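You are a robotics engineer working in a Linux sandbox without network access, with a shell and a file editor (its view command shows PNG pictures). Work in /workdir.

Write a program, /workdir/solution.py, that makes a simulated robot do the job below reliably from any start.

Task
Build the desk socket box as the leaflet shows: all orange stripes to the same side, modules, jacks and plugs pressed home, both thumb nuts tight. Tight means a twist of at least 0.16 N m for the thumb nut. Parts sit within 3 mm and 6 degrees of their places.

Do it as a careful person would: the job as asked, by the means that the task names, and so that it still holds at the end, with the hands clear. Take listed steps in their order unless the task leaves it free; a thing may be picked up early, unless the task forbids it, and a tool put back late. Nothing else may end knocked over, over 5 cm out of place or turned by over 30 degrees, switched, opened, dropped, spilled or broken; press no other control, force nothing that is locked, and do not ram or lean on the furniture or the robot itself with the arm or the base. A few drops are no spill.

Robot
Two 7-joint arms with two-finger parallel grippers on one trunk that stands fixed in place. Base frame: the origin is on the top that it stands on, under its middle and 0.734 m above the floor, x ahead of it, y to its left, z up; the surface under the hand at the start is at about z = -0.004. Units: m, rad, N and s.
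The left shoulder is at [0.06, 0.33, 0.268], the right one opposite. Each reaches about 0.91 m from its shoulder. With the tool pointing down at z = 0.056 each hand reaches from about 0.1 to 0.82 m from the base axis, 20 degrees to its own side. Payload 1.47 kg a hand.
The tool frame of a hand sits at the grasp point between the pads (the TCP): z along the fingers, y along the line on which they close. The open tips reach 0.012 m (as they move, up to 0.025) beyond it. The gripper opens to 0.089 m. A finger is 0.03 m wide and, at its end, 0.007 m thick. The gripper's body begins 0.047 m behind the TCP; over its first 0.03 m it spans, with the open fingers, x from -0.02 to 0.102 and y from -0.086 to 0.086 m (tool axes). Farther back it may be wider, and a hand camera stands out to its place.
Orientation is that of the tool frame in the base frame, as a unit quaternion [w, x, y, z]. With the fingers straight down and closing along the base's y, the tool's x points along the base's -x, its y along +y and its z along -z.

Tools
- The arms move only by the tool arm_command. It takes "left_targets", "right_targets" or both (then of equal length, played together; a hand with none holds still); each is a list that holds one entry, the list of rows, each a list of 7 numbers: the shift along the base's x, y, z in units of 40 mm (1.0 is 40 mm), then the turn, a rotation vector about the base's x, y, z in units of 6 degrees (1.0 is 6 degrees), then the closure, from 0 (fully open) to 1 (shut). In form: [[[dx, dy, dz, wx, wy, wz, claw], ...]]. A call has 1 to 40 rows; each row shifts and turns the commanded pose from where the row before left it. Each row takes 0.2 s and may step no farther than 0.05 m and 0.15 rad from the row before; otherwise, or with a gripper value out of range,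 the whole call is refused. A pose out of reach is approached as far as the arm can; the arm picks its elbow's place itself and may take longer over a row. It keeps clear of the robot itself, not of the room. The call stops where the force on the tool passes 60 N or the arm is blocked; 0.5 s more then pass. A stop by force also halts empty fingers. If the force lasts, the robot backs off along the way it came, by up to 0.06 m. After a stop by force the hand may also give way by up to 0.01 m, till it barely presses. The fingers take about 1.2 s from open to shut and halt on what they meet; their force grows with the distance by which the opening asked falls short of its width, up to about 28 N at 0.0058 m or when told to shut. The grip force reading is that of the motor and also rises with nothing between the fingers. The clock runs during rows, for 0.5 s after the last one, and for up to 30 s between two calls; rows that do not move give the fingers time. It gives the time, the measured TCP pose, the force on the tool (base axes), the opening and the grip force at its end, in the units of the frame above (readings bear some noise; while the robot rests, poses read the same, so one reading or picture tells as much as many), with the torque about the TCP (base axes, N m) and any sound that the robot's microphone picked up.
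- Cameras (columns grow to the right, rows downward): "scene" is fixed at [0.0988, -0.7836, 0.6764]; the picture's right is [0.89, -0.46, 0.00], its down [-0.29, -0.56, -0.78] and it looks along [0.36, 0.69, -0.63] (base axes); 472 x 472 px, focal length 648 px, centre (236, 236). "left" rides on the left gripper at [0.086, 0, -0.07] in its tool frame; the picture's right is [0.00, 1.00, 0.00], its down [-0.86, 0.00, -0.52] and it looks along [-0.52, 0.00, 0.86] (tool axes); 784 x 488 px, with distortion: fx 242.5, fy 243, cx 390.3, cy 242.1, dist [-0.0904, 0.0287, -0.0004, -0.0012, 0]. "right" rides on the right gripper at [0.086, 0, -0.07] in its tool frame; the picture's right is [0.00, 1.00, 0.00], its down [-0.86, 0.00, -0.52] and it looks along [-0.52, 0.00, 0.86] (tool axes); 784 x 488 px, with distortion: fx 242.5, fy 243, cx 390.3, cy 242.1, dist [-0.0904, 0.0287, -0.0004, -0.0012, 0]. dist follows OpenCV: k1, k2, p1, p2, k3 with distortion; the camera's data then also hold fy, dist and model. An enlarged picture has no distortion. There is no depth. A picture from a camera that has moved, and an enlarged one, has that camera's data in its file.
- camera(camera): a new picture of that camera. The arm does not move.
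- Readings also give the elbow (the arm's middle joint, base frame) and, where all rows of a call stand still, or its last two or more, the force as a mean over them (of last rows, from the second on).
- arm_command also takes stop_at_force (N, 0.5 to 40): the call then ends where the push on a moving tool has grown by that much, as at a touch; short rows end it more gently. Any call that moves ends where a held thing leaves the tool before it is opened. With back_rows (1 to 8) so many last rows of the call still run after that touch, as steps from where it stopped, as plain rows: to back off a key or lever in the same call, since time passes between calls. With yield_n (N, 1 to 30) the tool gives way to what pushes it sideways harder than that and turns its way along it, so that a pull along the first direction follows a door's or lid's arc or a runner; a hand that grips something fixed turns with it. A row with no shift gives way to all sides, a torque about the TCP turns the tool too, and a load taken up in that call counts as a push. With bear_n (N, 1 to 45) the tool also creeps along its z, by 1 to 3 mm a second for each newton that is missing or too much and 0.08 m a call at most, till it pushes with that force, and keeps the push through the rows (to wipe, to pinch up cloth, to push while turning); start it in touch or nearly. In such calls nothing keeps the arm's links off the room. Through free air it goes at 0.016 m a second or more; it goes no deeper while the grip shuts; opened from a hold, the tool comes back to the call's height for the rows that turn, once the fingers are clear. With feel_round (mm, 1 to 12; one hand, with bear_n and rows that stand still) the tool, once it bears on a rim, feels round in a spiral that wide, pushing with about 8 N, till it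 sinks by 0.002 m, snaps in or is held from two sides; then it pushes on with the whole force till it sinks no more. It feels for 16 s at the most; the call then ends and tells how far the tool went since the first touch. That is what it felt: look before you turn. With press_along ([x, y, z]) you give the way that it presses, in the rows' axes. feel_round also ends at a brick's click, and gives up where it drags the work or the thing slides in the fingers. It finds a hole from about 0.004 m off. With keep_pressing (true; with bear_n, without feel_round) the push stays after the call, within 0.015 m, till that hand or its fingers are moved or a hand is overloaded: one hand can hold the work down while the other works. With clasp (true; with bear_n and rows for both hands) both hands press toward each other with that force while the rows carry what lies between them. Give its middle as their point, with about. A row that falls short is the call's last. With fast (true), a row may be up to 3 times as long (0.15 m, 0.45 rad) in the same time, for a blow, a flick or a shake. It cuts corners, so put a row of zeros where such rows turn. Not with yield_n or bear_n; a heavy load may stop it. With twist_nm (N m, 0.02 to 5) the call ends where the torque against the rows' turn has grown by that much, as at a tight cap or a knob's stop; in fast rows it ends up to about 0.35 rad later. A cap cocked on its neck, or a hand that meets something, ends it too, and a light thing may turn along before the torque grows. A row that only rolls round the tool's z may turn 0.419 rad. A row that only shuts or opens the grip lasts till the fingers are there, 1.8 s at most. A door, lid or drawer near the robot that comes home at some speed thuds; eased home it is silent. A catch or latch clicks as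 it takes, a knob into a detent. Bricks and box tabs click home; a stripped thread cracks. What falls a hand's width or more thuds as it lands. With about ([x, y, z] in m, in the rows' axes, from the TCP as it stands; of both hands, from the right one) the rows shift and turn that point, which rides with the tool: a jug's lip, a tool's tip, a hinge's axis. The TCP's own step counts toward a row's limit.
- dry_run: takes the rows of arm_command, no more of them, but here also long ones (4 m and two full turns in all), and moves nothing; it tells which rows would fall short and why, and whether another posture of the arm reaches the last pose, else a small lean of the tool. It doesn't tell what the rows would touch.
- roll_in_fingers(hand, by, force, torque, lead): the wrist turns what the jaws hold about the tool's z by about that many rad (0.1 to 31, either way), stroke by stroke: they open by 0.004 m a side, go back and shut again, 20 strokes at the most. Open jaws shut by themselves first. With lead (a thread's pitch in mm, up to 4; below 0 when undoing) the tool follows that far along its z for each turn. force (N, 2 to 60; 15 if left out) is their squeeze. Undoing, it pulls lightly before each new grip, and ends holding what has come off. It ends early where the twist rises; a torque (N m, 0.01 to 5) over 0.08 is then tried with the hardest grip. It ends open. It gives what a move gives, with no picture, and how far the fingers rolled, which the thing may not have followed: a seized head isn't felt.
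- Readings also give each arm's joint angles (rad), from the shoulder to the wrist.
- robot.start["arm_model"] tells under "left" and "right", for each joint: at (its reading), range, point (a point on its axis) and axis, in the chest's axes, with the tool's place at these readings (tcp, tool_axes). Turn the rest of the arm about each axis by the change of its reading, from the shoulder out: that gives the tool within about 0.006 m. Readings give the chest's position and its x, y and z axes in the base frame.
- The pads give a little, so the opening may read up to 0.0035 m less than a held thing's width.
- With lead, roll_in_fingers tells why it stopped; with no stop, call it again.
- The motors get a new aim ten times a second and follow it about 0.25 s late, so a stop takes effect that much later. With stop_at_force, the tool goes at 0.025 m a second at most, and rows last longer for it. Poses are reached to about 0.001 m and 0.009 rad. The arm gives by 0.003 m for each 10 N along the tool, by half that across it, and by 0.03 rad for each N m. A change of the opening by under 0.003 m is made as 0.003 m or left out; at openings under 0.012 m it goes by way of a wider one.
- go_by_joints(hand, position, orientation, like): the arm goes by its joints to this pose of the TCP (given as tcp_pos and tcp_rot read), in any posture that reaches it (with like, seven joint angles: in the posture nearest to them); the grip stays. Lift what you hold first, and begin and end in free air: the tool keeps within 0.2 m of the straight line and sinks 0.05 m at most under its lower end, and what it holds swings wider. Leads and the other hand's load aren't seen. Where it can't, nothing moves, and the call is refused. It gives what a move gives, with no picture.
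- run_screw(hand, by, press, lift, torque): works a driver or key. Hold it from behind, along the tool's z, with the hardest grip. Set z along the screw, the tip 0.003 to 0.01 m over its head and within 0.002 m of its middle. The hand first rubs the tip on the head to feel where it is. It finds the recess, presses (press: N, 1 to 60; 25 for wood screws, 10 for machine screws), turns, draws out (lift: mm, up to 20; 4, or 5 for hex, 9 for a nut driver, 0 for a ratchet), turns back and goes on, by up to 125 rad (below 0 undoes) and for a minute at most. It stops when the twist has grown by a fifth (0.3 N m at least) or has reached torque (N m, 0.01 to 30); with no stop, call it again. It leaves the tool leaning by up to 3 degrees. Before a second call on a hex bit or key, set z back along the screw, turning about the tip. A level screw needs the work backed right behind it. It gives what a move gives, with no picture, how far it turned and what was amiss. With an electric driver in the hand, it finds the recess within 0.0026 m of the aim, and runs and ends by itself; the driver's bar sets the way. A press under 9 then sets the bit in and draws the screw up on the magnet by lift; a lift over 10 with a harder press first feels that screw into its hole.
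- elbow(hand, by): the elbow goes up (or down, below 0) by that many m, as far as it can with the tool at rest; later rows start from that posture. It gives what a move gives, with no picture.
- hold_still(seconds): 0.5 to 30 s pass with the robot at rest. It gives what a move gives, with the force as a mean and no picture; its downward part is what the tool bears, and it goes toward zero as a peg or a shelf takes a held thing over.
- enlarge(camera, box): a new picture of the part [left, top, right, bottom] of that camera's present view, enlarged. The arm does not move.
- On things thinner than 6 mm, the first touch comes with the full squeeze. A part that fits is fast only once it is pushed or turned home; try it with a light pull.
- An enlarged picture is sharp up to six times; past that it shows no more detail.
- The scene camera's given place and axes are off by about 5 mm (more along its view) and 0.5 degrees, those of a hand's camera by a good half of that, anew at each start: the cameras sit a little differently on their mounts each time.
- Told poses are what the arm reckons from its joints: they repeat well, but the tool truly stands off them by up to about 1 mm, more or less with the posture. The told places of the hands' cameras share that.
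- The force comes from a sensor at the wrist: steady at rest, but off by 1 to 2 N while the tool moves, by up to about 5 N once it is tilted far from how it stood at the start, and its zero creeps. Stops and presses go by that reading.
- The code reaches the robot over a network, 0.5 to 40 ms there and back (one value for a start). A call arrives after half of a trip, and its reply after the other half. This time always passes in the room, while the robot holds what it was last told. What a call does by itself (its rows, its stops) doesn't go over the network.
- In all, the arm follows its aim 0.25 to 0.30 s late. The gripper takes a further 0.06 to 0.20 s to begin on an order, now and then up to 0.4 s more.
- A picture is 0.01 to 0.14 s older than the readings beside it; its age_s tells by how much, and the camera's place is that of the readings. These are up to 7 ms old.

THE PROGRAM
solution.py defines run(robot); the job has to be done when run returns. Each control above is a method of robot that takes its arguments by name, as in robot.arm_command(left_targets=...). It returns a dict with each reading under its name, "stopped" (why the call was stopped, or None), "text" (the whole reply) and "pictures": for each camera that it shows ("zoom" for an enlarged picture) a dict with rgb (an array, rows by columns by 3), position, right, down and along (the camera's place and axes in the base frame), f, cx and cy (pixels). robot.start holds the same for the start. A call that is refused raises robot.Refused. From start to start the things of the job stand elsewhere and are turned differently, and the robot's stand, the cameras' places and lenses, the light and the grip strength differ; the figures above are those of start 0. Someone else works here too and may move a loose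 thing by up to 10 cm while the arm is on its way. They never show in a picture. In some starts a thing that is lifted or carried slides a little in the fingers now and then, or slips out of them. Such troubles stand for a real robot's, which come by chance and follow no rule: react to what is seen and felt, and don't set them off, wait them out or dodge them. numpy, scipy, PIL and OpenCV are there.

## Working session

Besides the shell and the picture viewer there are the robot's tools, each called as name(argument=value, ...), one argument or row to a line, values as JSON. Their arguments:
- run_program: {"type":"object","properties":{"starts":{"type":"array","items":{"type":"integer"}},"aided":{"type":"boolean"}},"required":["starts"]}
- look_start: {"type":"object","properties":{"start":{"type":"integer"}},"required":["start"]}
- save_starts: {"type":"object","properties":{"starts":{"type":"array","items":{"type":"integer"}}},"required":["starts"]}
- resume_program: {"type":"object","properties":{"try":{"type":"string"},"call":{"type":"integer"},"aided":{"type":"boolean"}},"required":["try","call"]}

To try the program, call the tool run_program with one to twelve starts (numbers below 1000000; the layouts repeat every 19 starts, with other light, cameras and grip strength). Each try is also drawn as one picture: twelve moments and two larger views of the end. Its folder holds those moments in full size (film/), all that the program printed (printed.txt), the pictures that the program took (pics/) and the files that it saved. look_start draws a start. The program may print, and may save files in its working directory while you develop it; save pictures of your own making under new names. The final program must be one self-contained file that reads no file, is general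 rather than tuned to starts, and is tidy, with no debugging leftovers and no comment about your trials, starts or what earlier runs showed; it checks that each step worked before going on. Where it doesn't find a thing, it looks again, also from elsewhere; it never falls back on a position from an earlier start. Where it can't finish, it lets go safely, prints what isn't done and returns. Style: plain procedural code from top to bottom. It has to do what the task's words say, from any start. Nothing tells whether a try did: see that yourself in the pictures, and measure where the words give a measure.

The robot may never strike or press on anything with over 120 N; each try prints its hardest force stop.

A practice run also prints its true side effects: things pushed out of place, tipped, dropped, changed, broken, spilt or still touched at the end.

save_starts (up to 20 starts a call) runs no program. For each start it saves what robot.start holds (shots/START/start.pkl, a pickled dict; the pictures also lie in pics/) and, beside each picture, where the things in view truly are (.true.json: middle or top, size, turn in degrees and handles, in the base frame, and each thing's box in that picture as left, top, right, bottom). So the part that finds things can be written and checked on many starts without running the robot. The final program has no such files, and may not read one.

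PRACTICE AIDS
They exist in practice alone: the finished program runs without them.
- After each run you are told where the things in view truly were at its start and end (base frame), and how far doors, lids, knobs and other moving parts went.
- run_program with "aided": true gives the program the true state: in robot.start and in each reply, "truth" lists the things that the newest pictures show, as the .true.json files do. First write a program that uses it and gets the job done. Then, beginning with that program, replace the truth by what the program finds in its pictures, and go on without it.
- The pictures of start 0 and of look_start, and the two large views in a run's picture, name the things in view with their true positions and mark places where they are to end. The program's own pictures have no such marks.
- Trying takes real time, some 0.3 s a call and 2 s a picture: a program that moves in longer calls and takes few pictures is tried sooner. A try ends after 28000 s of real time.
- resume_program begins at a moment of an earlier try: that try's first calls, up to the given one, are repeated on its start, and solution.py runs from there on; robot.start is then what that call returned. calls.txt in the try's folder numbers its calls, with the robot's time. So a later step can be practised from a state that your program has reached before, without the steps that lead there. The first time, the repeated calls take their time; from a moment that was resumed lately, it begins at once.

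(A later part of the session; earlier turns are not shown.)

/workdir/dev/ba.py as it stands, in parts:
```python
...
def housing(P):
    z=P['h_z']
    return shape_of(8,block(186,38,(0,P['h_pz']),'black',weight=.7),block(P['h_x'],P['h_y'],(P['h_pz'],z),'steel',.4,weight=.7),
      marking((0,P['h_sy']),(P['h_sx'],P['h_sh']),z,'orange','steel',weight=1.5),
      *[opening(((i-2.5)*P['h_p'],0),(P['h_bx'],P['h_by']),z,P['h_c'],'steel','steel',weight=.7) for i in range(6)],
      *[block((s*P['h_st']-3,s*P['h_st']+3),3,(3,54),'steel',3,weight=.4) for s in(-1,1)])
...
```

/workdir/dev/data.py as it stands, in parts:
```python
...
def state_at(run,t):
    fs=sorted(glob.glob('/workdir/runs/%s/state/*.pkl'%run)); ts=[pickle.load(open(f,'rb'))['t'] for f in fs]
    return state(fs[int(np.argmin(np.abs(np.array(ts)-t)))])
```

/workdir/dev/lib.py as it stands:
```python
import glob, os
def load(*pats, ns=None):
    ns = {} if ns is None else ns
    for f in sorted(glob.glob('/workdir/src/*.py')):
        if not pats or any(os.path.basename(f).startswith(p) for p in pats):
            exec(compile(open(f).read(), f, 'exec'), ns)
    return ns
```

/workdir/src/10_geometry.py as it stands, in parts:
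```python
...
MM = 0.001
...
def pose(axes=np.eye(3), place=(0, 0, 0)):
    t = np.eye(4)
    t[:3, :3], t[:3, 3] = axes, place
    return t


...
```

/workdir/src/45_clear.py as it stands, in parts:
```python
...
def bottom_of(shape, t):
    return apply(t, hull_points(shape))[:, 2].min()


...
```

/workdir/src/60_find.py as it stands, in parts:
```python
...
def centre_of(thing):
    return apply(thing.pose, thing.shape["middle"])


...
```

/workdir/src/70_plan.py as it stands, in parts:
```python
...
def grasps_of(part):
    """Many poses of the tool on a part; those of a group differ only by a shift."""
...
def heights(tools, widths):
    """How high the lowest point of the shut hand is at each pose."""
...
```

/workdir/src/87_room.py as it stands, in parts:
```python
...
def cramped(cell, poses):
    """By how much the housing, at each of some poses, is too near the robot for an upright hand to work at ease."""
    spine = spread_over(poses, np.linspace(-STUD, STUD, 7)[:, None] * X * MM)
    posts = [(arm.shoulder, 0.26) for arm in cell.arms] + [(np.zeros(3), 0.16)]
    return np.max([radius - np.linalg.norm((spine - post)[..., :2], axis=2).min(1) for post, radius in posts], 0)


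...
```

View /workdir/v/a.png

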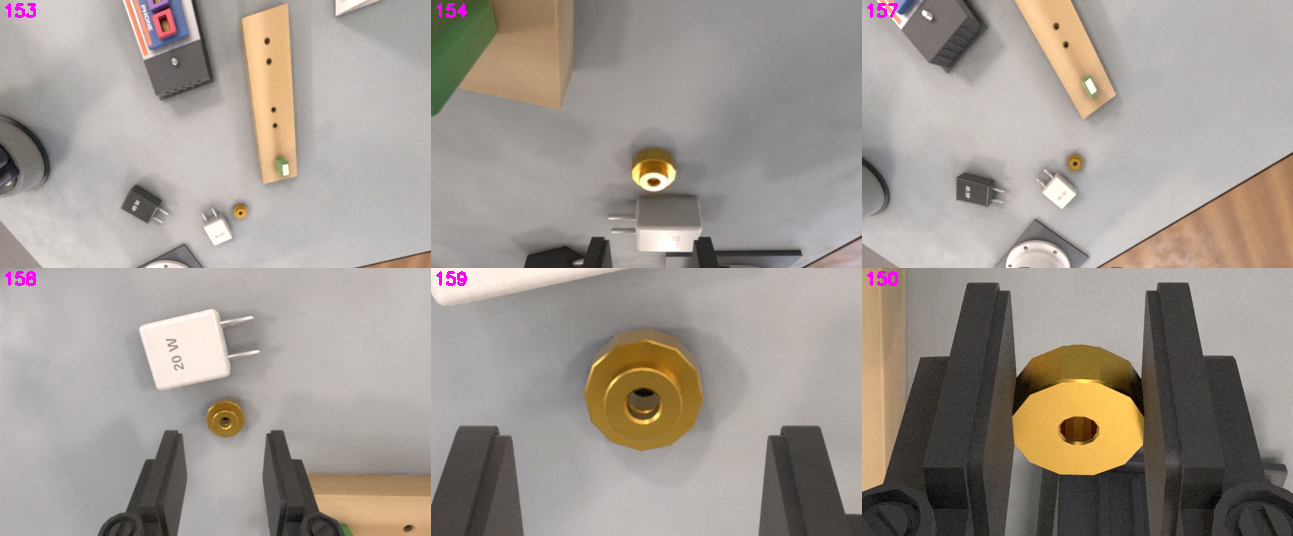

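```bash
cd /workdir && cat > /tmp/a.py <<'E'
exec(open('/workdir/dev/data.py').read())
c=state_at('034_start60',1352)
nut=[p for p in c.parts if p.name=='thumb nut' and not p.seated][0]
print(nut.pose, c.desk, bottom_of(nut.shape,nut.pose), nut.shape['boxes'], nut.shape['rests'][:,2])
g=grasps_of(nut); print(len(g.poses))
tools=nut.pose@g.poses
up=tools[:,2,:3]
ok=(up[:,2]<-0.05)&(abs(up[:,1])<0.3); h=heights(tools,g.widths)-c.desk
lean=np.degrees(np.arccos(-tools[:,2,2]))*np.sign(tools[:,2,0])
for l in np.unique(np.round(lean[ok])): print(l, h[ok&(np.round(lean)==l)].max()/MM)
for p in c.things:
    if not p.seated: print(p.name, None if p.pose is None else centre_of(p))
E
python3 /tmp/a.py; cat src/60_find.py
```

```text
# ---------------------------------------------------------------- finding things in a picture

HUES = dict(red=(359, 17), orange=(21, 13), wood=(33, 12), yellow=(45, 14), brass=(42, 14), green=(115, 45), blue=(222, 24), purple=(272, 26))
WORK_AREA = np.array([(-0.04, -0.82), (0.76, 0.82)])
SURE = 0.5  # the least rating of a true sighting
RESTING = np.array([10 * MM, 10 * MM, 0.7 * MM, 0.7 * DEG, 0.7 * DEG, 20 * DEG])  # how free a pose on the desk is


def ramp(value, zero, one):
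    return np.clip((value - zero) / (one - zero), 0, 1)


def screen_off(cell, view, *ignore):
    """Tells the view what may hide things in it."""
    arm = view["arm"]
    screens = [(view["tool"], box) for box in hand_screens(view["width"])]
    screens += [(t, box + np.array([[-1], [1]]) * 0.8 * margin * (margin > 0.02)) for t, box, margin in solids(cell, *ignore)]
    if arm.held and arm.held not in ignore:
        screens += [(view["tool"] @ arm.in_hand, box) for box in arm.held.shape["boxes"]]
    set_screens(view, screens)


def open_desk(cell, view):
    """At a quarter of the picture's size: where it shows nothing that is known."""
    rows, columns = view["levels"][2].shape[:2]
    points = onto_level(view, 4.0 * np.stack(np.meshgrid(np.arange(columns), np.arange(rows)), -1).reshape(-1, 2), cell.desk)
    inside = ((points[:, :2] > WORK_AREA[0]) & (points[:, :2] < WORK_AREA[1])).all(1) & (room_at(points, backdrop(cell)) > 0)
    return (inside & unscreened(view, points, 2 * MM)).reshape(rows, columns)


def judge_paints(cell, view, *ignore):
    """Adds to the view, for each paint, how much each pixel looks like it, and what but the ignored may hide things."""
    screen_off(cell, view)
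    small = view["levels"][2]
    plain = open_desk(cell, view) & (small.min(2) > 0.8 * small.max(2))
    hue, tint, light = cv2.split(cv2.cvtColor(view["levels"][0] / 255, cv2.COLOR_RGB2HSV))
    light = light * 255 / np.median(small.max(2)[plain] if plain.sum() > 300 else small.max(2))
    like = {paint: np.exp(-(((hue - at + 180) % 360 - 180) / width) ** 4) * ramp(tint, 0.14, 0.28) for paint, (at, width) in HUES.items()}
    like["desk"] = like["steel"] = like["pin"] = dull = ramp(tint, 0.36, 0.2)
    like["hole"] = ramp(light, 0.85, 0.55)
    like["black"] = like["hole"] * ramp(tint * light, 0.25, 0.15)
    like["white"] = dull * ramp(light, 0.95, 1.35)
    like["grey"] = dull * ramp(light, 0.35, 0.6) * ramp(light, 1.7, 1.35)
    like["print"] = ramp(cv2.dilate(cv2.morphologyEx(light, cv2.MORPH_BLACKHAT, np.ones((9, 9))) / (light + 0.5), np.ones((45, 45))), 0.06, 0.14)
    view["like"] = np.array([like[paint] for paint in PAINT], np.float32)
    screen_off(cell, view, *ignore)


def likeness(view, paints, pixels):
    column, row = (np.minimum(np.maximum(pixels[..., i] + 0.5, 0), view["size"][i] - 1).astype(int) for i in (0, 1))
    return view["like"][paints, row, column]


def facing(view, points, normals):
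    """How much of each bit of surface the camera sees; faces in the light count most."""
    return np.maximum((unit(view["camera"][:3, 3] - points) * normals).sum(-1), 0) * (0.6 + 0.4 * normals[..., 2])


def in_sight(view, shape, t):
    """The share of a shape's near side that is in the picture and unhidden, and how well its paints agree there."""
    skin = shape["skin"]
    points = apply(t, skin["points"])
    weight = skin["areas"] * facing(view, points, skin["normals"] @ t[:3, :3].T)
    weight *= ~hidden(points, view["camera"][:3, 3], t, shape["boxes"], -0.4 * MM)
    seen = weight * visible_points(view, shape, t, points)
    if not seen.any():
        return 0.0, 0.0
    area = np.bincount(skin["paints"], seen)
    agreed = np.bincount(skin["paints"], seen * likeness(view, skin["paints"], project(view, points)))
    return seen.sum() / weight.sum(), (agreed / np.sqrt(area + 1e-12)).sum() / np.sqrt(area).sum()


def rated_fit(view, shape, guess, span, trust=0.0):
    """A shape's fitted pose and its rating from 0 to 1, by its edges and, the less it is trusted to be there, its paints."""
    t, share = fit_pose(view, shape, guess, span, np.maximum(RESTING, span))
    sight, agreement = in_sight(view, shape, t)
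    return share * (trust + (1 - trust) * agreement) * min(1, sight / 0.7), t


def patches_of(view, paint):
    """The outlines of the patches of a paint, by a loose and by a strict measure."""
    masks = [(view["like"][list(PAINT).index(paint)] > least).astype(np.uint8) for least in (0.45, 0.95)]
    return [contour for mask in masks
            for contour in cv2.findContours(cv2.morphologyEx(mask, cv2.MORPH_CLOSE, np.ones((5, 5))), cv2.RETR_EXTERNAL, cv2.CHAIN_APPROX_SIMPLE)[0]]


def long_guesses(view, paint, z, reach, side):
    """Poses of a long thing whose edge at y = side, from -reach to reach, borders a patch of this paint; with that patch."""
    for contour in patches_of(view, paint):
        ring = onto_level(view, cv2.approxPolyDP(contour, 3, True)[:, 0].astype(float), z)
        for a, b in zip(ring, np.roll(ring, -1, 0)):
            if 0.08 < np.linalg.norm(b - a) < 2.2 * reach:
                along = unit(b - a)
                axes = np.column_stack([along, np.cross(Z, along), Z])
                on_line = (ring[np.abs((ring - a) @ axes[:, 1]) < 8 * MM] - a) @ along
                for end, s in ((a + on_line.min() * along, -1), (a + on_line.max() * along, 1)):
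                    if unscreened(view, end + s * 0.015 * along[None])[0]:
                        yield pose(axes, end - axes @ (s * reach, side, 0)), contour


def covered(view, shape, t, contour):
    """The share of a patch of the picture that a shape would cover."""
    patch = cv2.drawContours(np.zeros(view["size"][::-1], np.uint8), [contour], 0, 1, -1)
    pixels = np.argwhere(patch)[::1 + int(patch.sum()) // 500, ::-1].astype(float)
    return hidden(onto_level(view, pixels, t[2, 3] - 0.01), view["camera"][:3, 3], t, shape["boxes"], 3 * MM).mean()


def find_long(cell, view, thing):
    """Looks for the housing, the stand or the leaflet, which faces the robot from behind the work."""
    paint, height, reach, side, lean = dict(housing=("orange", DECK * MM, 0.145, -0.029, 0), stand=("wood", 0.027, 0.095, -0.025, 0),
                                            leaflet=("white", 0.002, 0.211, 0, LEAFLET_LEAN))[thing.name]
    screen_off(cell, view, thing)
    lift = 1 * MM if cell.housing.rating == 1 else 12 * MM
    span, sigma = (10 * MM, 10 * MM, lift, 0, 0, 2.5 * DEG), (0.02, 0.02, lift, 0.003, 0.003, 0.1)
    best, shape = (0.0, None), assembly(cell) if thing is cell.housing else thing.shape
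    for guess, contour in long_guesses(view, paint, cell.desk + height, reach, side):
        guess = shifted(guess, -Z * height) @ pose(turn(-X * lean))
        if in_sight(view, shape, guess)[1] > 0.4 and (not lean or guess[1, 0] < -0.8 and guess[0, 3] > 0.38):
            t, share = fit_pose(view, shape, guess, span, sigma)
            sight, agreement = in_sight(view, shape, t)
            rating = share * agreement * min(1, sight / 0.4) * (agreement if lean else covered(view, shape, t, contour))
            best = max(best, (rating, t), key=lambda found: found[0])
    log("  long", thing.name, best[0])  # dev
    if best[0] > max(0.4, thing.rating):
        thing.rating, thing.pose = best


def spots_of(cell, view, free, paint):
    """Places on the desk where the unexplained part of the picture shows a blob of this paint."""
    like = cv2.resize(view["like"][list(PAINT).index(paint)], free.shape[::-1], interpolation=cv2.INTER_AREA) * free
    middle = onto_level(view, view["size"][None] / 2, cell.desk)
    scale = view["f"] / 4 / apply(inverse(view["camera"]), middle)[0, 2]
    if paint in ("black", "white"):
        like -= cv2.morphologyEx(like, cv2.MORPH_OPEN, np.ones((2 * int(scale * 0.04) + 1,) * 2))
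    blurred = cv2.GaussianBlur(like, (0, 0), scale * dict(black=7, white=7, orange=2).get(paint, 4) * MM)
    size = 2 * int(scale * 0.012) + 3
    rows, columns = np.nonzero((blurred == cv2.dilate(blurred, np.ones((size, size)))) & (blurred > 0.4))
    order = np.argsort(-blurred[rows, columns])[:12]
    return 4.0 * np.column_stack([columns, rows])[order]


def rough_poses(view, shape, rests, pixel, ground):
    """The few poses near a pixel, resting at the height of the ground, in which a shape's paints fit the picture best."""
    skin, found = shape["sketch"], []
    spins = np.array([pose(turn(Z * yaw)) for yaw in np.arange(0, 360, 15) * DEG])
    span = 0.55 * (shape["hi"] - shape["lo"]).max()
    steps = grid((-span, -span, 0), (span, span, 0), span / 5.5)
    for rest in rests:
        height = apply(rest, shape["middle"])[2]
        spot = onto_level(view, pixel[None], ground + height)[0]
        poses = spins @ rest
        poses[:, :3, 3] = spot - poses[:, :3, :3] @ shape["middle"]
        points = spread_over(poses, skin["points"])
        weight = skin["areas"] * facing(view, points, np.einsum("nij,bj->nbi", poses[:, :3, :3], skin["normals"]))
        used = weight.any(0)
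        moves = project(view, spot + steps) - project(view, spot)
        like = likeness(view, skin["paints"][used], project(view, points[:, used])[:, None] + moves[None, :, None])
        scores = np.einsum("nsb,nb->ns", like - 0.5, weight[:, used])
        best, step = scores.max(1), scores.argmax(1)
        peaks = (best >= np.roll(best, 1)) & (best > np.roll(best, -1)) | (best == best.max())
        found += [(best[n], shifted(poses[n], steps[step[n]])) for n in np.nonzero(peaks & (best > 0.15 * weight.sum(1)))[0]]
    found.sort(key=lambda guess: -guess[0])
    return [t for score, t in found if score > 0.8 * found[0][0]][:4]


def centre_of(thing):
    return apply(thing.pose, thing.shape["middle"])


def settled(cell, shape, t):
    """Pose t, laid squarely on the desk if it nearly lies so."""
    down = max((t[:3, :3] @ rest[2, :3] for rest in shape["rests"]), key=lambda up: up[2])
    laid = nudged(t, np.r_[0, 0, 0, np.cross(down, Z)], apply(t, shape["middle"]))
    gap = bottom_of(shape, laid) - cell.desk
    return shifted(laid, -Z * gap) if down[2] > np.cos(5 * DEG) and abs(gap) < 5 * MM else t


def lies_as_usual(name, t):
    return abs(t[2, :3] @ KINDS[name].lies) > 0.9 and t[2, 2] > -0.9


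def spun(shape, t, quarters):
    """Pose t, turned by quarter turns about the shape's most upright axis."""
    axis = t[:3, np.argmax(np.abs(t[2, :3]))]
    return nudged(t, np.r_[0, 0, 0, axis * quarters * np.pi / 2], apply(t, shape["boxes"][0].mean(0)))


def tumbled(cell, shape, t):
    """The poses in which a shape lies on each of its faces where it is at pose t, and square with that."""
    x, y = t[:2, np.argmin(np.abs(t[2, :3]))]
    poses = [pose(turn(Z * np.arctan2(y, x))) @ rest for rest in shape["rests"]]
    return [shifted(laid, apply(t - laid, shape["middle"]) * (1, 1, 0) + Z * cell.desk) for laid in poses]


def best_turned(view, names, t, span, trust=0.0):
    """The best rated of these kinds of part, at pose t or quarter turns from it: rating, name and pose."""
    best = 0.0, names[0], t
    for _ in range(2):
        start = best[2]
        for name, quarters in itertools.product(names, range(4)):
            rating, fitted = rated_fit(view, SHAPES[name], spun(SHAPES[name], start, quarters), span, trust)
            if rating > best[0] * 1.03:
                best = rating, name, fitted
        if off_by(best[2], start) < 0.05:
            break
    return best


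def sunk(shape, t, boxes):
    """The share of a shape's bulk that lies inside the boxes."""
    bulk = np.vstack([grid(*box, 1.5 * shape["spacing"]) for box in shape["boxes"]])
    return (room_at(apply(t, bulk), boxes) < -2.5 * MM).mean()


def identify(cell, view, pixel, paint):
    """What lies on the desk at a pixel of this paint: rating, name and pose."""
    best, taken = (0.0, None, None), obstacles(cell)
    names = [name for name, kind in KINDS.items() if paint in kind.paints]
    for usual in (True, False):
        for name in names:
            shape = SHAPES[name]
            for guess in rough_poses(view, shape, [t for t in shape["rests"] if lies_as_usual(name, t) == usual], pixel, cell.desk):
                if sunk(shape, guess, taken) < 0.3:
                    rating, t = rated_fit(view, shape, guess, (5 * MM, 5 * MM, 0, 0, 0, 10 * DEG))
                    best = max(best, (rating * (1 if usual else 0.85) * (sunk(shape, t, taken) < 0.1), name, t), key=lambda guess: guess[0])
        if best[0] > SURE + 0.1:
            break
    if best[0] > SURE - 0.15:
        rating, name, t = best_turned(view, best[1:2], best[2], (3 * MM, 3 * MM, 0, 0, 0, 4 * DEG))
        best = max(best, (rating * (1 if lies_as_usual(name, t) else 0.85), name, t), key=lambda guess: guess[0])
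    return best


def lose(part):
    part.last_seen, part.pose, part.rating, part.seated = centre_of(part), None, 0.0, False


def find_in_seat(cell, view, part):
    """Looks whether a missing part is in the seat that it was last brought to."""
    home, span = cell.housing.pose @ part.seat, (2 * MM, 2 * MM, 2 * MM, 0, 0, 3 * DEG)
    screen_off(cell, view)
    rating = max(rated_fit(view, part.shape, shifted(home, Z * height), span)[0] for height in np.arange(0, part.kind.guided, 3 * MM))
    log("  in seat", part.name, rating)  # dev
    if rating > SURE:
        part.pose, part.rating, part.seated = home, rating, True


def find_on_top(cell, view, part):
    """Looks whether a missing part lies on the housing, on a cap or on a module."""
    paint, eye, taken = part.kind.paints[0], view["camera"][:3, 3], solids(cell)
    built = [(cell.housing.pose, box, 0) for box in assembly(cell)["boxes"]]
    screen_off(cell, view)
    for pixel, ground in itertools.product(spots_of(cell, view, ~open_desk(cell, view), paint), cell.desk + np.array([DECK, DECK + 8]) * MM):
        point = onto_level(view, pixel[None], ground)
        known = any(hidden(2 * point - eye, eye, other.pose, other.shape["boxes"], 0)[0] for other in seated_parts(cell) if other.kind.paints[0] == paint)
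        if not known and room_at(point, built)[0] < 0.01:
            for guess in rough_poses(view, part.shape, part.shape["rests"], pixel, ground):
                rating, t = rated_fit(view, part.shape, guess, (5 * MM, 5 * MM, 0, 0, 0, 10 * DEG))
                borne = room_at(apply(t, part.shape["middle"][None]) * (1, 1, 0) + Z * ground, built)[0] < 3 * MM
                log("  on top", part.name, ground, rating, borne)  # dev
                if rating > max(SURE, part.rating) and borne and sunk(part.shape, t, taken) < 0.05:
                    part.pose, part.rating = t, rating


def find_parts(cell, view):
    """Checks the loose parts that should be in the view, and puts a name to whatever else lies there."""
    for part in cell.parts:
        if part.pose is None and part.seat is not None and part is not view["arm"].held:
            find_in_seat(cell, view, part)
        if part.pose is None and part.setbacks and part is not view["arm"].held:
            find_on_top(cell, view, part)
    loose, seen = [part for part in cell.parts if not part.seated and part is not view["arm"].held], []
    doubtful = []
    for part in loose:
        guesses = [settled(cell, part.shape, part.pose)] if part.pose is not None else []
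        if part.name == "stick light" and not guesses and cell.stand.pose is not None:
            guesses = [cell.stand.pose @ pose(place=(x, 0, 0.015)) for x in (-0.07, 0.07)]
        for guess in guesses:
            screen_off(cell, view, part)
            if in_sight(view, part.shape, guess)[0] > 0.7:
                rating, t = rated_fit(view, part.shape, guess, (5 * MM, 5 * MM, 0, 0, 0, 8 * DEG), 0.4 * (len(guesses) == 1))
                log("  check", part.name, rating)  # dev
                if rating > SURE:
                    part.pose, part.rating = t, rating
                    seen.append(part)
                elif len(guesses) == 1:
                    doubtful += [(part, guess)] * bool(rating > 0.6 * SURE)
                    lose(part)
    for paint in ("blue", "white", "red", "green", "purple", "yellow", "orange", "black"):
        screen_off(cell, view)
        for pixel in spots_of(cell, view, open_desk(cell, view), paint):
            screen_off(cell, view)
            waiting = [part for part in loose if paint in KINDS[part.name].paints and part not in seen]
            if waiting and unscreened(view, onto_level(view, pixel[None], cell.desk + 3 * MM))[0]:
                rating, name, t = identify(cell, view, pixel, paint)
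                log("  blob", paint, pixel, name, rating)  # dev
                part = min((part for part in waiting if part.name == name), key=lambda part: part.rating, default=None)
                if part and rating > np.clip(part.rating, SURE, 0.7):
                    part.pose, part.rating = t, rating
                    seen.append(part)
    for part, guess in doubtful:
        if part.pose is None and sunk(part.shape, guess, solids(cell, cell.stand)) < 0.1:
            part.pose = guess


def take_in(cell, view):
    """Learns what it can from a picture of the desk."""
    judge_paints(cell, view)
    if any(part.name == "stick light" and part.pose is None and part is not view["arm"].held for part in cell.parts):
        cell.stand.rating = min(cell.stand.rating, SURE)
    for thing in (cell.housing, cell.stand):
        if thing.rating < 0.6:
            find_long(cell, view, thing)
            if thing is cell.housing and thing.pose is not None:
                cell.desk = thing.pose[2, 3]
    if cell.housing.rating == 1:
        find_parts(cell, view)


def find_leaflet(cell):
    """Looks ahead from well back, where the leaflet can't be in the way, till two pictures agree on its place."""
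    leaflet, found = new_thing("leaflet", 0), []
    for y in (-0.05, 0.1, -0.2, 0.2, -0.3, 0.0):
        arm = go_and_look(cell, np.array([0.52, found[-1][1, 3] if leaflet.rating else y, 0.05]), 0.48)
        view = view_of(cell, arm, corners((0.42, -0.6, 0), (0.6, 0.6, 0.1)))
        judge_paints(cell, view)
        leaflet.rating = 0.0
        find_long(cell, view, leaflet)
        take_in(cell, view)
        if leaflet.rating and any(off_by(t, leaflet.pose) < 0.02 for t in found):
            cell.leaflet.pose = leaflet.pose
            return
        found += [leaflet.pose] * bool(leaflet.rating)
    raise Setback("can't find the leaflet")


def search(cell, wanted, looks):
    """Looks over the desk, where they most likely are, till the wanted things are found."""
    spots = grid((0.04, -0.75, 0), (0.72, 0.75, 0), 0.03) + Z * (cell.desk + 0.015)
    usual = np.exp(-(((spots[:, :2] - (0.34, -0.05)) / (0.3, 0.55)) ** 2).sum(1))
    apart = np.linalg.norm(spots[:, None] - spots, axis=2)
    unseen = np.ones(len(spots))
    for _ in range(looks):
        missing = [thing for thing in wanted if thing.pose is None]
        if not missing:
            return
        chance = usual + sum(20 * np.exp(-((spots - thing.last_seen) ** 2).sum(1) / 0.1 ** 2) for thing in missing if thing.last_seen is not None)
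        chance *= room_at(spots, obstacles(cell, *cell.parts)) > 0.01
        best = np.argmax(np.exp(-(apart / 0.15) ** 4) @ (chance * unseen))
        unseen[apart[best] < 0.15] *= 0.5
        log("search", [thing.name for thing in missing], spots[best])  # dev
        try:
            arm = go_and_look(cell, spots[best], 0.36)
        except Setback:
            continue
        view = view_of(cell, arm, spots[apart[best] < 0.2])
        take_in(cell, view)
        screen_off(cell, view, *cell.parts)
        for step in corners((-0.02, -0.02, 0), (0.02, 0.02, 0))[::2]:
            unseen[unscreened(view, spots + step)] *= 0.55


def seated_parts(cell):
    return [part for part in cell.parts if part.seated]


def move_housing(cell, t):
    cell.housing.pose = level(t)
    for part in seated_parts(cell):
        part.pose = cell.housing.pose @ part.seat


def assembly(cell, *ignore):
    """The shape of the housing with all that sits in it."""
    shapes = [(cell.housing.shape, np.eye(4))] + [(part.shape, part.seat) for part in seated_parts(cell) if part not in ignore]
    tables = [dict(shape["edges"], **{end: apply(t, shape["edges"][end]) for end in ("a", "b")},
                   **{side: shape["edges"][side] @ t[:3, :3].T for side in ("n1", "n2")}) for shape, t in shapes]
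    boxes = np.vstack([np.sort(apply(t, shape["boxes"]), 1) for shape, t in shapes])
    return dict(cell.housing.shape, boxes=boxes, spacing=5 * MM, edges={key: np.concatenate([table[key] for table in tables]) for key in tables[0]})


def measure_housing(cell):
    """Fixes the housing's pose, and with it the desk's height, once two pictures of all of it agree."""
    housing, before = cell.housing, None
    span, sigma = (8 * MM, 8 * MM, 3 * MM, 0, 0, 2 * DEG), (0.02, 0.02, 0.01, 0.003, 0.003, 0.1)
    for _ in range(4):
        arm = go_and_look(cell, apply(housing.pose, Z * 0.04), 0.3)
        view = view_of(cell, arm, apply(housing.pose, hull_points(housing.shape) * (1.3, 1, 1)))
        screen_off(cell, view, housing)
        shape = assembly(cell)
        t, share = max((fit_pose(view, shape, housing.pose @ pose(place=X * 0.012 * i), span, sigma) for i in range(-10, 11)), key=lambda fit: fit[1])
        log("housing", t[:3, 3] / MM, turn_between(np.eye(4), t) / DEG, share)  # dev
        if share > 0.6 and before is not None and off_by(t, before) < 4 * MM:
            move_housing(cell, line(t, before, 3)[1])
            cell.desk, housing.rating = housing.pose[2, 3], 1.0
            return take_in(cell, view)
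        if share > 0.5:
            before = t
            move_housing(cell, t)
    lose(housing)
    raise Setback("the housing isn't where it seemed to be")

Traceback (most recent call last):
  File "/tmp/a.py", line 4, in <module>
    print(nut.pose, c.desk, bottom_of(nut.shape,nut.pose), nut.shape['boxes'], nut.shape['rests'][:,2])
                                                                               ~~~~~~~~~~~~~~~~~~^^^^^
TypeError: list indices must be integers or slices, not tuple
```

```bash
cd /workdir && sed -i "s/nut.shape\['rests'\]\[:,2\]/np.array(nut.shape['rests'])[:,2]/" /tmp/a.py && python3 /tmp/a.py; grep -n "def nut_shape" -A16 src/25_parts.py; grep -n "KINDS" -A14 src/25_parts.py | head -40
```

```text
[[ 0.045  0.999  0.001  0.263]
 [ 0.999 -0.045  0.004 -0.256]
 [ 0.004  0.001 -1.     0.009]
 [ 0.     0.     0.     1.   ]] -0.005210435753739178 -0.005420633687494953 [[[-0.011 -0.006  0.006]
  [ 0.011  0.006  0.014]]

 [[-0.006 -0.011  0.006]
  [ 0.006  0.011  0.014]]

 [[-0.006 -0.003  0.   ]
  [ 0.006  0.003  0.006]]

 [[-0.003 -0.006  0.   ]
  [ 0.003  0.006  0.006]]] [[ 0.     0.     1.    -0.   ]
 [ 0.508  0.508  0.696  0.005]
 [ 0.508 -0.508  0.696  0.005]
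 [-0.508  0.508  0.696  0.005]
 [-0.508 -0.508  0.696  0.005]
 [ 0.754  0.     0.656  0.004]
 [ 0.     0.754  0.656  0.004]
 [ 0.    -0.754  0.656  0.004]
 [-0.754  0.     0.656  0.004]
 [ 1.    -0.    -0.     0.011]
 [ 0.707  0.707  0.     0.012]
 [ 0.707 -0.707 -0.     0.012]
 [-0.     1.    -0.     0.011]
 [-0.    -1.    -0.     0.011]
 [-0.707  0.707 -0.     0.012]
 [-0.707 -0.707 -0.     0.012]
 [-1.     0.     0.     0.011]
 [ 0.     0.    -1.     0.014]]
14468
-85.0 -87.90333018791634
-80.0 -78.47528868436837
-75.0 -68.9298888819473
-70.0 -58.67932762848454
-65.0 -48.0702935087903
-60.0 -37.186818141984325
-55.0 -26.116240335396295
-50.0 -14.948404380181946
-45.0 -3.774806417216798
-40.0 -1.301669466893314
-35.0 -0.8836797040660659
-30.0 -0.44153309506212834
-25.0 0.013415421167960878
-20.0 0.4699379275156816
-15.0 0.9172549302509624
-10.0 1.3453393586923714
-5.0 1.7451941052104785
0.0 2.05085985359106
5.0 1.745194105210483
10.0 1.3453393586923705
15.0 0.917254930250964
20.0 0.4699379275156824
25.0 0.013415421167965215
30.0 -0.4415330950621292
35.0 -0.8836797040660677
40.0 -1.301669466893314
45.0 -1.684349610863875
50.0 -2.0210966224876272
55.0 -2.302131396278762
60.0 -2.5188129219825948
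65.0 -2.6639016129028046
70.0 -4.89164484534089
75.0 -15.22552637034328
80.0 -25.255404573564842
85.0 -35.565395434008174
housing [0.324 0.115 0.017]
leaflet [0.592 0.095 0.13 ]
stand [ 0.367 -0.14   0.006]
thumb nut [ 0.263 -0.256 -0.   ]
charger [ 0.257 -0.388  0.008]
adaptor [ 0.13  -0.159  0.01 ]
stick light [ 0.348 -0.207  0.034]
89:KINDS = {
90-    **{name: kind((paint, "orange", "black"), Z, 1, 1, 24, 6, 15) for name, paint in MODULES.items()},
91-    **{name: kind(name.split()[:1], X, 1, 2, 15, 6, 10) for name in JACKS},
92-    "end cap": kind(("black",), Z, 0, 1, 49, -1, 1.5),
93-    "thumb nut": kind(("yellow",), Z, 0, 12, 9, 5.5, 7.7),
94-    "charger": kind(("white",), Y, 0, 2, 19, 8, 13),
95-    "adaptor": kind(("black",), Y, 0, 2, 19, 8, 13),
96-    "stick light": kind(("green",), Y, 0, 2, 10, 0, 7),
97-}
98-
99-
100-def in_bay(bay, x, y, z):
101-    """A place on a seated module, in the housing's frame."""
102-    return pose(place=np.array([(bay - 2.5) * PITCH + x, y, DECK - 24 + z]) * MM)
103-
--
120:    return Record(name=name, shape=SHAPES[name], kind=KINDS.get(name), pose=None, rating=0.0, margin=margin, seated=False, home=False, seat=None,
121-                  last_seen=None, setbacks=0)
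```

```bash
cd /workdir && dev/T 034_start57 1325 1378 170 | head -40; dev/T 034_start57 70 125 170 | head -40
```

```text
1329.4 stroke 60.0 False 0.53 [1.6 1.1 0.9] 0.04 24.1 27.5 [0.17 0.65 -0.43]
1335.7 stroke 60.0 False 0.36 [0.1 4.2 3.1] 0.04 24.9 28.1 [0.17 0.65 0.16]
1342.8 stroke 60.0 False 0.19 [-1.6 3.5 3.1] 0.02 24.9 27.7 [-0.12 0.55 0.36]
1349.1 >> stopped in row 6: the torque grew by the amount asked
1349.1 stroke 30.0 True 0.03 [0.2 -0.4 1.3] -0.08 24.1 27.5 [0.57 0.03 -0.33]
1351.6 seat seen 0.74 [-0.08 -0.27 -0.29] 0.08 {p141}
1351.6 nut seen 0.76 [-0.06 0.04 -0.01] 25.55
1355.1 >> stopped in row 6: the torque grew by the amount asked
1355.1 stroke 30.0 True -0.01 [-0.2 -0.7 1.2] 0.0 24.1 27.7 [0.96 0.42 0.40]
1357.6 seat seen 0.75 [-0.00 0.18 -0.51] -0.05 {p142}
1357.6 nut seen 0.75 [-0.12 0.07 0.02] 25.56
1357.6 tightened 2 0.02
1361.7 ===== charger
1361.7 plan charger inf direct inf here inf there 0.12
1361.7 SETBACK found no way to carry the charger
1363.8 ===== charger
1363.8 plan charger inf direct inf here inf there 0.12
1363.8 plan adaptor 0.39 direct 0.39 here 0.19 there 0.19
1369.2 inspect adaptor -> adaptor 0.84 0.84 0.84 [0.21 -0.09 0.11] [-0.21 -0.07 -0.13] {p143,144}
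1375.4 gripped adaptor 40.0 of 40.0 off [-0.01 -0.16 -0.09] [-0.22 0.14 -0.12] [-0.3 -0.6 1.9] 27.8
1376.8 load adaptor 0.09 [0.05 0.00 0.01] [0.00 0.00 0.00] or 0.25 [-1.80 0.10 -6.67] 0.87 {p145}
1376.8 SETBACK can't see how the adaptor sits in the fingers
71.3 slide [0.08 0.02 0. 0. 0. -0.31] ['red jack', 'charger']
71.3 plan red jack 1.31 direct 1.31 here 0.65 there 0.65
75.1 inspect red jack -> red jack 0.77 0.76 0.78 [-0.00 -0.01 0.37] [-0.39 -0.14 -0.90] {p15,16}
82.4 gripped red jack 24.1 of 24.0 off [-0.20 -0.42 -0.20] [-0.06 -0.02 -0.06] [-0.2 -0.2 0.2] 27.5
83.8 load red jack 0.54 [0.29 0.00 0.19] [-0.00 -0.04 0.03] or 0.65 [1.63 0.03 -1.04] 0.64 {p17}
89.4 load red jack 0.54 [0.03 -0.08 -0.06] [-0.02 -0.04 0.00] or 0.76 [1.56 -0.27 -1.61] 0.40 {p18}
89.4 SLID
93.7 >> stopped in row 15 TOUCH {p19}
93.7 put down red jack 1.06 [-0.5 -0.2 0.5]
96.1 plan charger 0.40 direct 0.40 here 0.20 there 0.20
108.4 SETBACK the charger isn't where it was {p20}
113.2 slide [0.08 0.02 0. 0. 0. -0.31] []
```

```bash
cd /workdir && dev/V 034_start57 2 0.7 143 144 145 142; cat > /tmp/a.py <<'E'
exec(open('/workdir/dev/data.py').read())
c=state_at('034_start57',1363)
print(c.housing.pose, cramped(c,c.housing.pose[None]))
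for p in c.things:
    if not p.seated: print(p.name, None if p.pose is None else (centre_of(p), p.pose[2,:3], p.rating))
E
python3 /tmp/a.py; grep -n "strokes" runs/034*/log.txt | cut -c1-120
```

```text
[[-0.957 -0.29   0.     0.302]
 [ 0.29  -0.957  0.    -0.134]
 [-0.    -0.     1.    -0.004]
 [ 0.     0.     0.     1.   ]] [0.002]
housing (array([ 0.302, -0.134,  0.018]), array([-0., -0.,  1.]), 1.0)
leaflet (array([ 0.602, -0.012,  0.129]), array([ 0.003, -0.5  ,  0.866]), 0.0)
stand (array([ 0.439, -0.361,  0.006]), array([-0.   ,  0.003,  1.   ]), np.float64(0.9372722903099427))
charger (array([ 0.404, -0.225,  0.009]), array([-0.002, -1.   , -0.003]), np.float64(0.5985057895679727))
adaptor (array([ 0.386, -0.051,  0.011]), array([ 0.002, -1.   , -0.02 ]), np.float64(0.9425165061211626))
stick light (array([ 0.432, -0.435,  0.035]), array([-0.001, -0.005,  1.   ]), np.float64(0.8530246682604428))
runs/034_start40/log.txt:945: 938.0 strokes left 0 [   0. -240.]
runs/034_start40/log.txt:1027:1171.1 strokes right -0.009 [-320. -380.]
runs/034_start45/log.txt:887:1038.4 strokes right 0 [-300. -540.]
runs/034_start45/log.txt:991:1223.1 strokes right -0.009 [-320. -380.]
runs/034_start47/log.txt:722: 817.1 strokes right 0 [-295. -535.]
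runs/034_start49/log.txt:653: 802.8 strokes right 0 [-200. -440.]
runs/034_start49/log.txt:712: 967.3 strokes left -0.009 [-325. -385.]
runs/034_start50/log.txt:724: 820.8 strokes left 0 [ -75. -315.]
runs/034_start50/log.txt:781:1010.6 strokes right 0.009 [-145. -205.]
runs/034_start51/log.txt:719: 930.6 strokes left 0 [ -45. -285.]
runs/034_start51/log.txt:799:1168.8 strokes right -0.009 [-325. -385.]
runs/034_start52/log.txt:791: 987.1 strokes right 0 [-305. -545.]
runs/034_start52/log.txt:852:1169.1 strokes right -0.009 [-320. -350.]
runs/034_start54/log.txt:798: 907.0 strokes right 0 [-255. -495.]
runs/034_start54/log.txt:856:1073.6 strokes right -0.009 [-325. -385.]
runs/034_start57/log.txt:779: 941.3 strokes right 0 [-175. -415.]
runs/034_start57/log.txt:836:1107.2 strokes left -0.009 [-345. -405.]
runs/034_start58/log.txt:700: 827.0 strokes left 0 [   0. -240.]
runs/034_start58/log.txt:773:1048.9 strokes right 0.009 [-140. -200.]
runs/034_start60/log.txt:791:1001.7 strokes left 0 [   0. -240.]
runs/034_start62/log.txt:925: 980.9 strokes left 0 [-340. -580.]
runs/034_start62/log.txt:1055:1320.7 strokes right -0.009 [-320. -380.]
```

View /workdir/v/a.png

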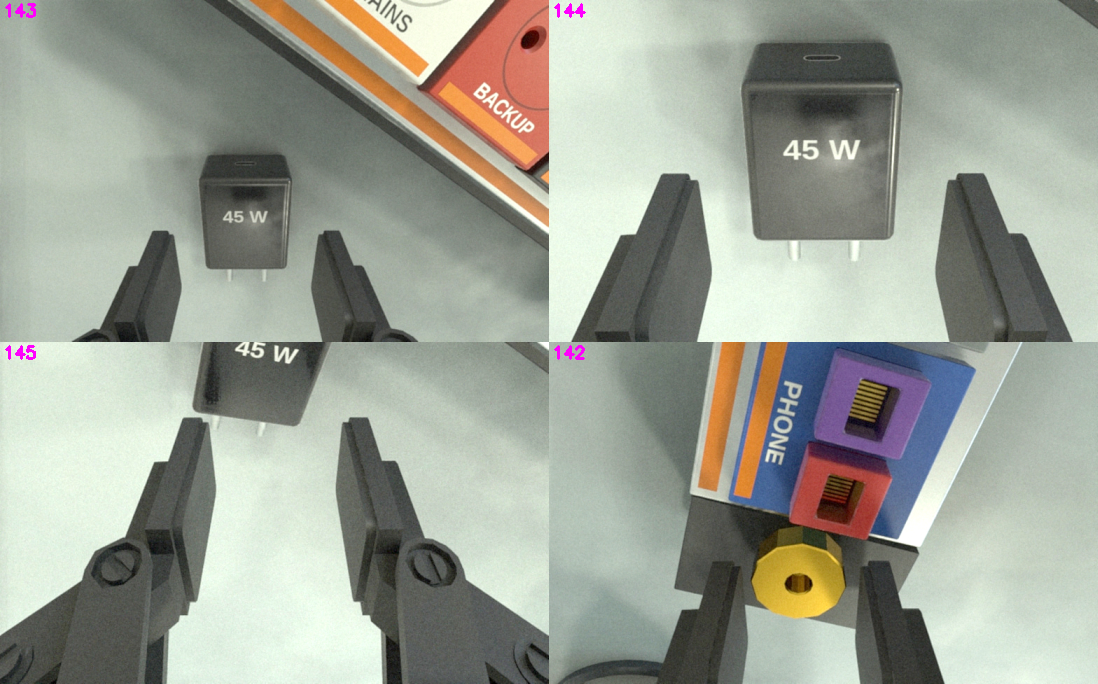

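```bash
cd /workdir && python3 -c "
import cv2,glob,numpy as np
f=sorted(glob.glob('runs/034_start57/film/*.png')); print(f)
ims=[cv2.resize(cv2.imread(f[i])[:,120:520],None,fx=1.5,fy=1.5,interpolation=cv2.INTER_CUBIC) for i in (0,-1)]
cv2.imwrite('v/b.png',np.hstack(ims))"
```

```text
['runs/034_start57/film/00_0s.png', 'runs/034_start57/film/01_37s.png', 'runs/034_start57/film/02_94s.png', 'runs/034_start57/film/03_138s.png', 'runs/034_start57/film/04_228s.png', 'runs/034_start57/film/05_315s.png', 'runs/034_start57/film/06_488s.png', 'runs/034_start57/film/07_675s.png', 'runs/034_start57/film/08_851s.png', 'runs/034_start57/film/09_1001s.png', 'runs/034_start57/film/10_1234s.png', 'runs/034_start57/film/11_1378s.png']
```

View /workdir/v/b.png

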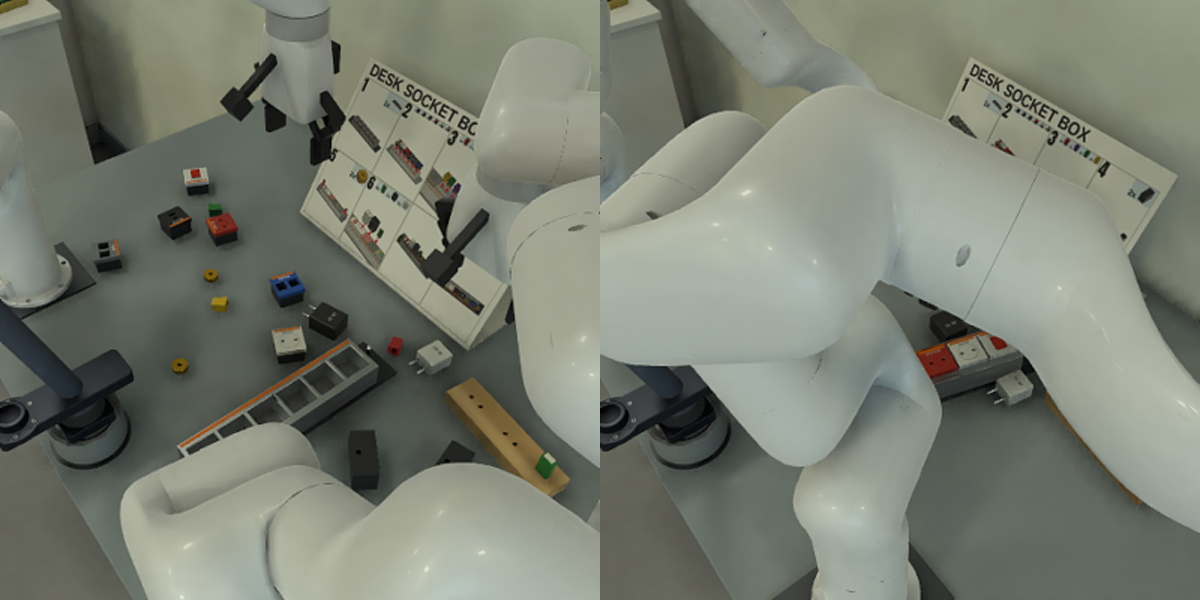

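```bash
cd /workdir && cat src/00_head.py | sed -n 1,200p | cut -c1-170; cat dev/e_run.py; cat dev/ed.py; sed -n 60,200p src/55_look.py
```

```text
"""Builds the desk socket box: modules, jacks, end caps, thumb nuts and plugs, in the leaflet's order."""
import itertools

import cv2
import numpy as np
from scipy.sparse.csgraph import dijkstra
from scipy.spatial import ConvexHull
from scipy.spatial.transform import Rotation
from scipy.stats import qmc


class Record:
    """A bundle of named values."""

    def __init__(self, **values):
        vars(self).update(values)
real_new_cell = new_cell
def new_cell(robot):
    if isinstance(robot, Record): return real_new_cell(robot)
    other = resumed(robot)
    if other:
        for p in other.parts:
            if p.seated and not DEV.get("has_home"): p.home = p.name != "red jack"
        if not DEV.get("has_home") and other.parts[12].pose is not None and other.parts[12].pose[2, 3] > 0.03:
            p = other.parts[12]; p.seated = p.home = True; p.seat = STEPS[3][0][1]
        for p in other.parts:
            if p.seated: p.seat[:3, 3] = min([s[:3, 3] for st in STEPS for _, s in st], key=lambda v: np.linalg.norm(v - p.seat[:3, 3]))
        return other
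    return real_new_cell(Counted(robot))


def dev_end(cell):
    try:
        free_hands(cell)
        arm = go_and_look(cell, apply(cell.housing.pose, Z * 0.05), 0.3)
        view_of(cell, arm, apply(cell.housing.pose, corners((-0.19, -0.04, 0), (0.0, 0.04, 0.1))))
        view_of(cell, arm, apply(cell.housing.pose, corners((0.0, -0.04, 0), (0.19, 0.04, 0.08))))
    except Exception: log(traceback.format_exc())


real_run = run
def run(robot):
    try: real_run(robot)
    except Exception: log(traceback.format_exc()); print("CRASH")
    log("END cpu %.0f" % time.process_time())
def sub(f,a,b,n=1):
    f=f if '/' in f else [x for x in __import__('glob').glob('/workdir/src/%s*.py'%f)][0]
    s=open(f).read(); assert s.count(a)>=1,(f,a); open(f,'w').write(s.replace(a,b) if n==0 else s.replace(a,b,n))
def redef(f,name,text):
    """replace top-level function `name` by text"""
    import re
    f=f if '/' in f else [x for x in __import__('glob').glob('/workdir/src/%s*.py'%f)][0]
    s=open(f).read(); m=re.search(r'^def %s\(.*?(?=^\S|\Z)'%name,s,re.S|re.M); assert m,(f,name)
    open(f,'w').write(s[:m.start()]+(text.strip('\n')+'\n\n\n' if text.strip() else '')+s[m.end():])
    cell = Record(robot=robot, arms=[new_arm(start, hand) for hand in ("left", "right")], desk=-0.004, heard="", reserved=[],
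                  dice=np.random.default_rng(0), housing=new_thing("housing", 0.3 * MM),
                  leaflet=new_thing("leaflet", 9 * MM), stand=new_thing("stand", 2 * MM))
    cell.parts = [new_thing(name, 2.5 * MM) for step in STEPS for name, _ in step]
    cell.things = [cell.housing, cell.leaflet, cell.stand, *cell.parts]
    note(cell, start)
    for arm in cell.arms:
        arm.lens = start["pictures"][arm.hand]
        arm.camera = arm.told_camera = inverse(arm.tool) @ camera_pose(arm.lens)
    return cell


def strain(slack, gap):
    """What it costs to come near a joint's limit or an obstacle; without end beyond them."""
    cost = 3 * np.clip(1 - slack / 0.45, 0, None) ** 2 + 3 * np.clip(1 - gap / (8 * MM), 0, None) ** 2
    return np.where((slack > 0.06) & (gap > 0), cost, np.inf)


def misgiving(arm, tools):
    """What it costs to try poses like those at which the arm has failed."""
    apart = [np.linalg.norm(tools[:, :2, 3] - t[:2, 3], axis=1) / 0.06 + np.linalg.norm(tools[:, :3, :3] - t[:3, :3], axis=(1, 2)) / 0.4
             for t in arm.failed]
    return sum(4 * np.exp(-distance ** 2) for distance in apart)


def effort(arm, q):
    return 0.15 * np.abs(q - arm.q).max(-1)


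def vantages(cell, middle, distance, arms):
    """Arms and tool poses for a look at a point from above, the best first."""
    yaws, slants = np.arange(0, 360, 20) * DEG, np.array([(0, 13), (0, 30), (-25, 25), (-40, 30)]) * DEG
    axes = np.array([turn(Z * yaw) @ DOWN @ turn(Y * lean) for yaw in yaws for lean, _ in slants])
    lean, off = np.tile(slants, (len(yaws), 1)).T
    eyes = middle - distance * (np.cos(off)[:, None] * axes[:, :, 2] - np.sin(off)[:, None] * axes[:, :, 0])
    found = []
    for arm in arms:
        boxes = obstacles(cell) + parked_solids(other_of(cell, arm))
        tools = np.array([pose(r, eye - r @ arm.camera[:3, 3]) for r, eye in zip(axes, eyes)])
        q, slack = joints_for(arm, tools)
        gap = np.minimum(hand_gaps(tools, arm.width, boxes, 0.05), arm_gaps(arm, q, boxes)) - 0.03
        cost = strain(slack, gap) + effort(arm, q) + misgiving(arm, tools) + off - lean
        found += [(c, arm, tool) for c, tool in zip(cost, tools) if np.isfinite(c)]
    return [(arm, tool) for _, arm, tool in sorted(found, key=lambda f: f[0])]


def park(cell, arm):
    """Takes an arm out of the other's way."""
    spots = parking_spots(arm)
    if np.linalg.norm(arm.tool[:3, 3] - spots[0, :3, 3]) > 0.02:
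        q, slack = joints_for(arm, spots)
        travel(cell, arm, spots[np.argmin(strain(slack, 1) + effort(arm, q))])


def reach(cell, arm, target, opening=None):
    park(cell, other_of(cell, arm))
    travel(cell, arm, target, opening)


def go_and_look(cell, middle, distance):
    """Takes a camera over a point, by chance in one of the better ways, and gives its arm."""
    choices = vantages(cell, middle, distance, [arm for arm in cell.arms if not arm.held])[:6]
    for i in np.argsort(np.arange(len(choices)) + 6 * cell.dice.random(len(choices)))[:3]:
        try:
            reach(cell, *choices[i])
            return choices[i][0]
        except Setback as setback:
            log(setback)  # dev
            continue
    raise Setback("found no place to look from")
```

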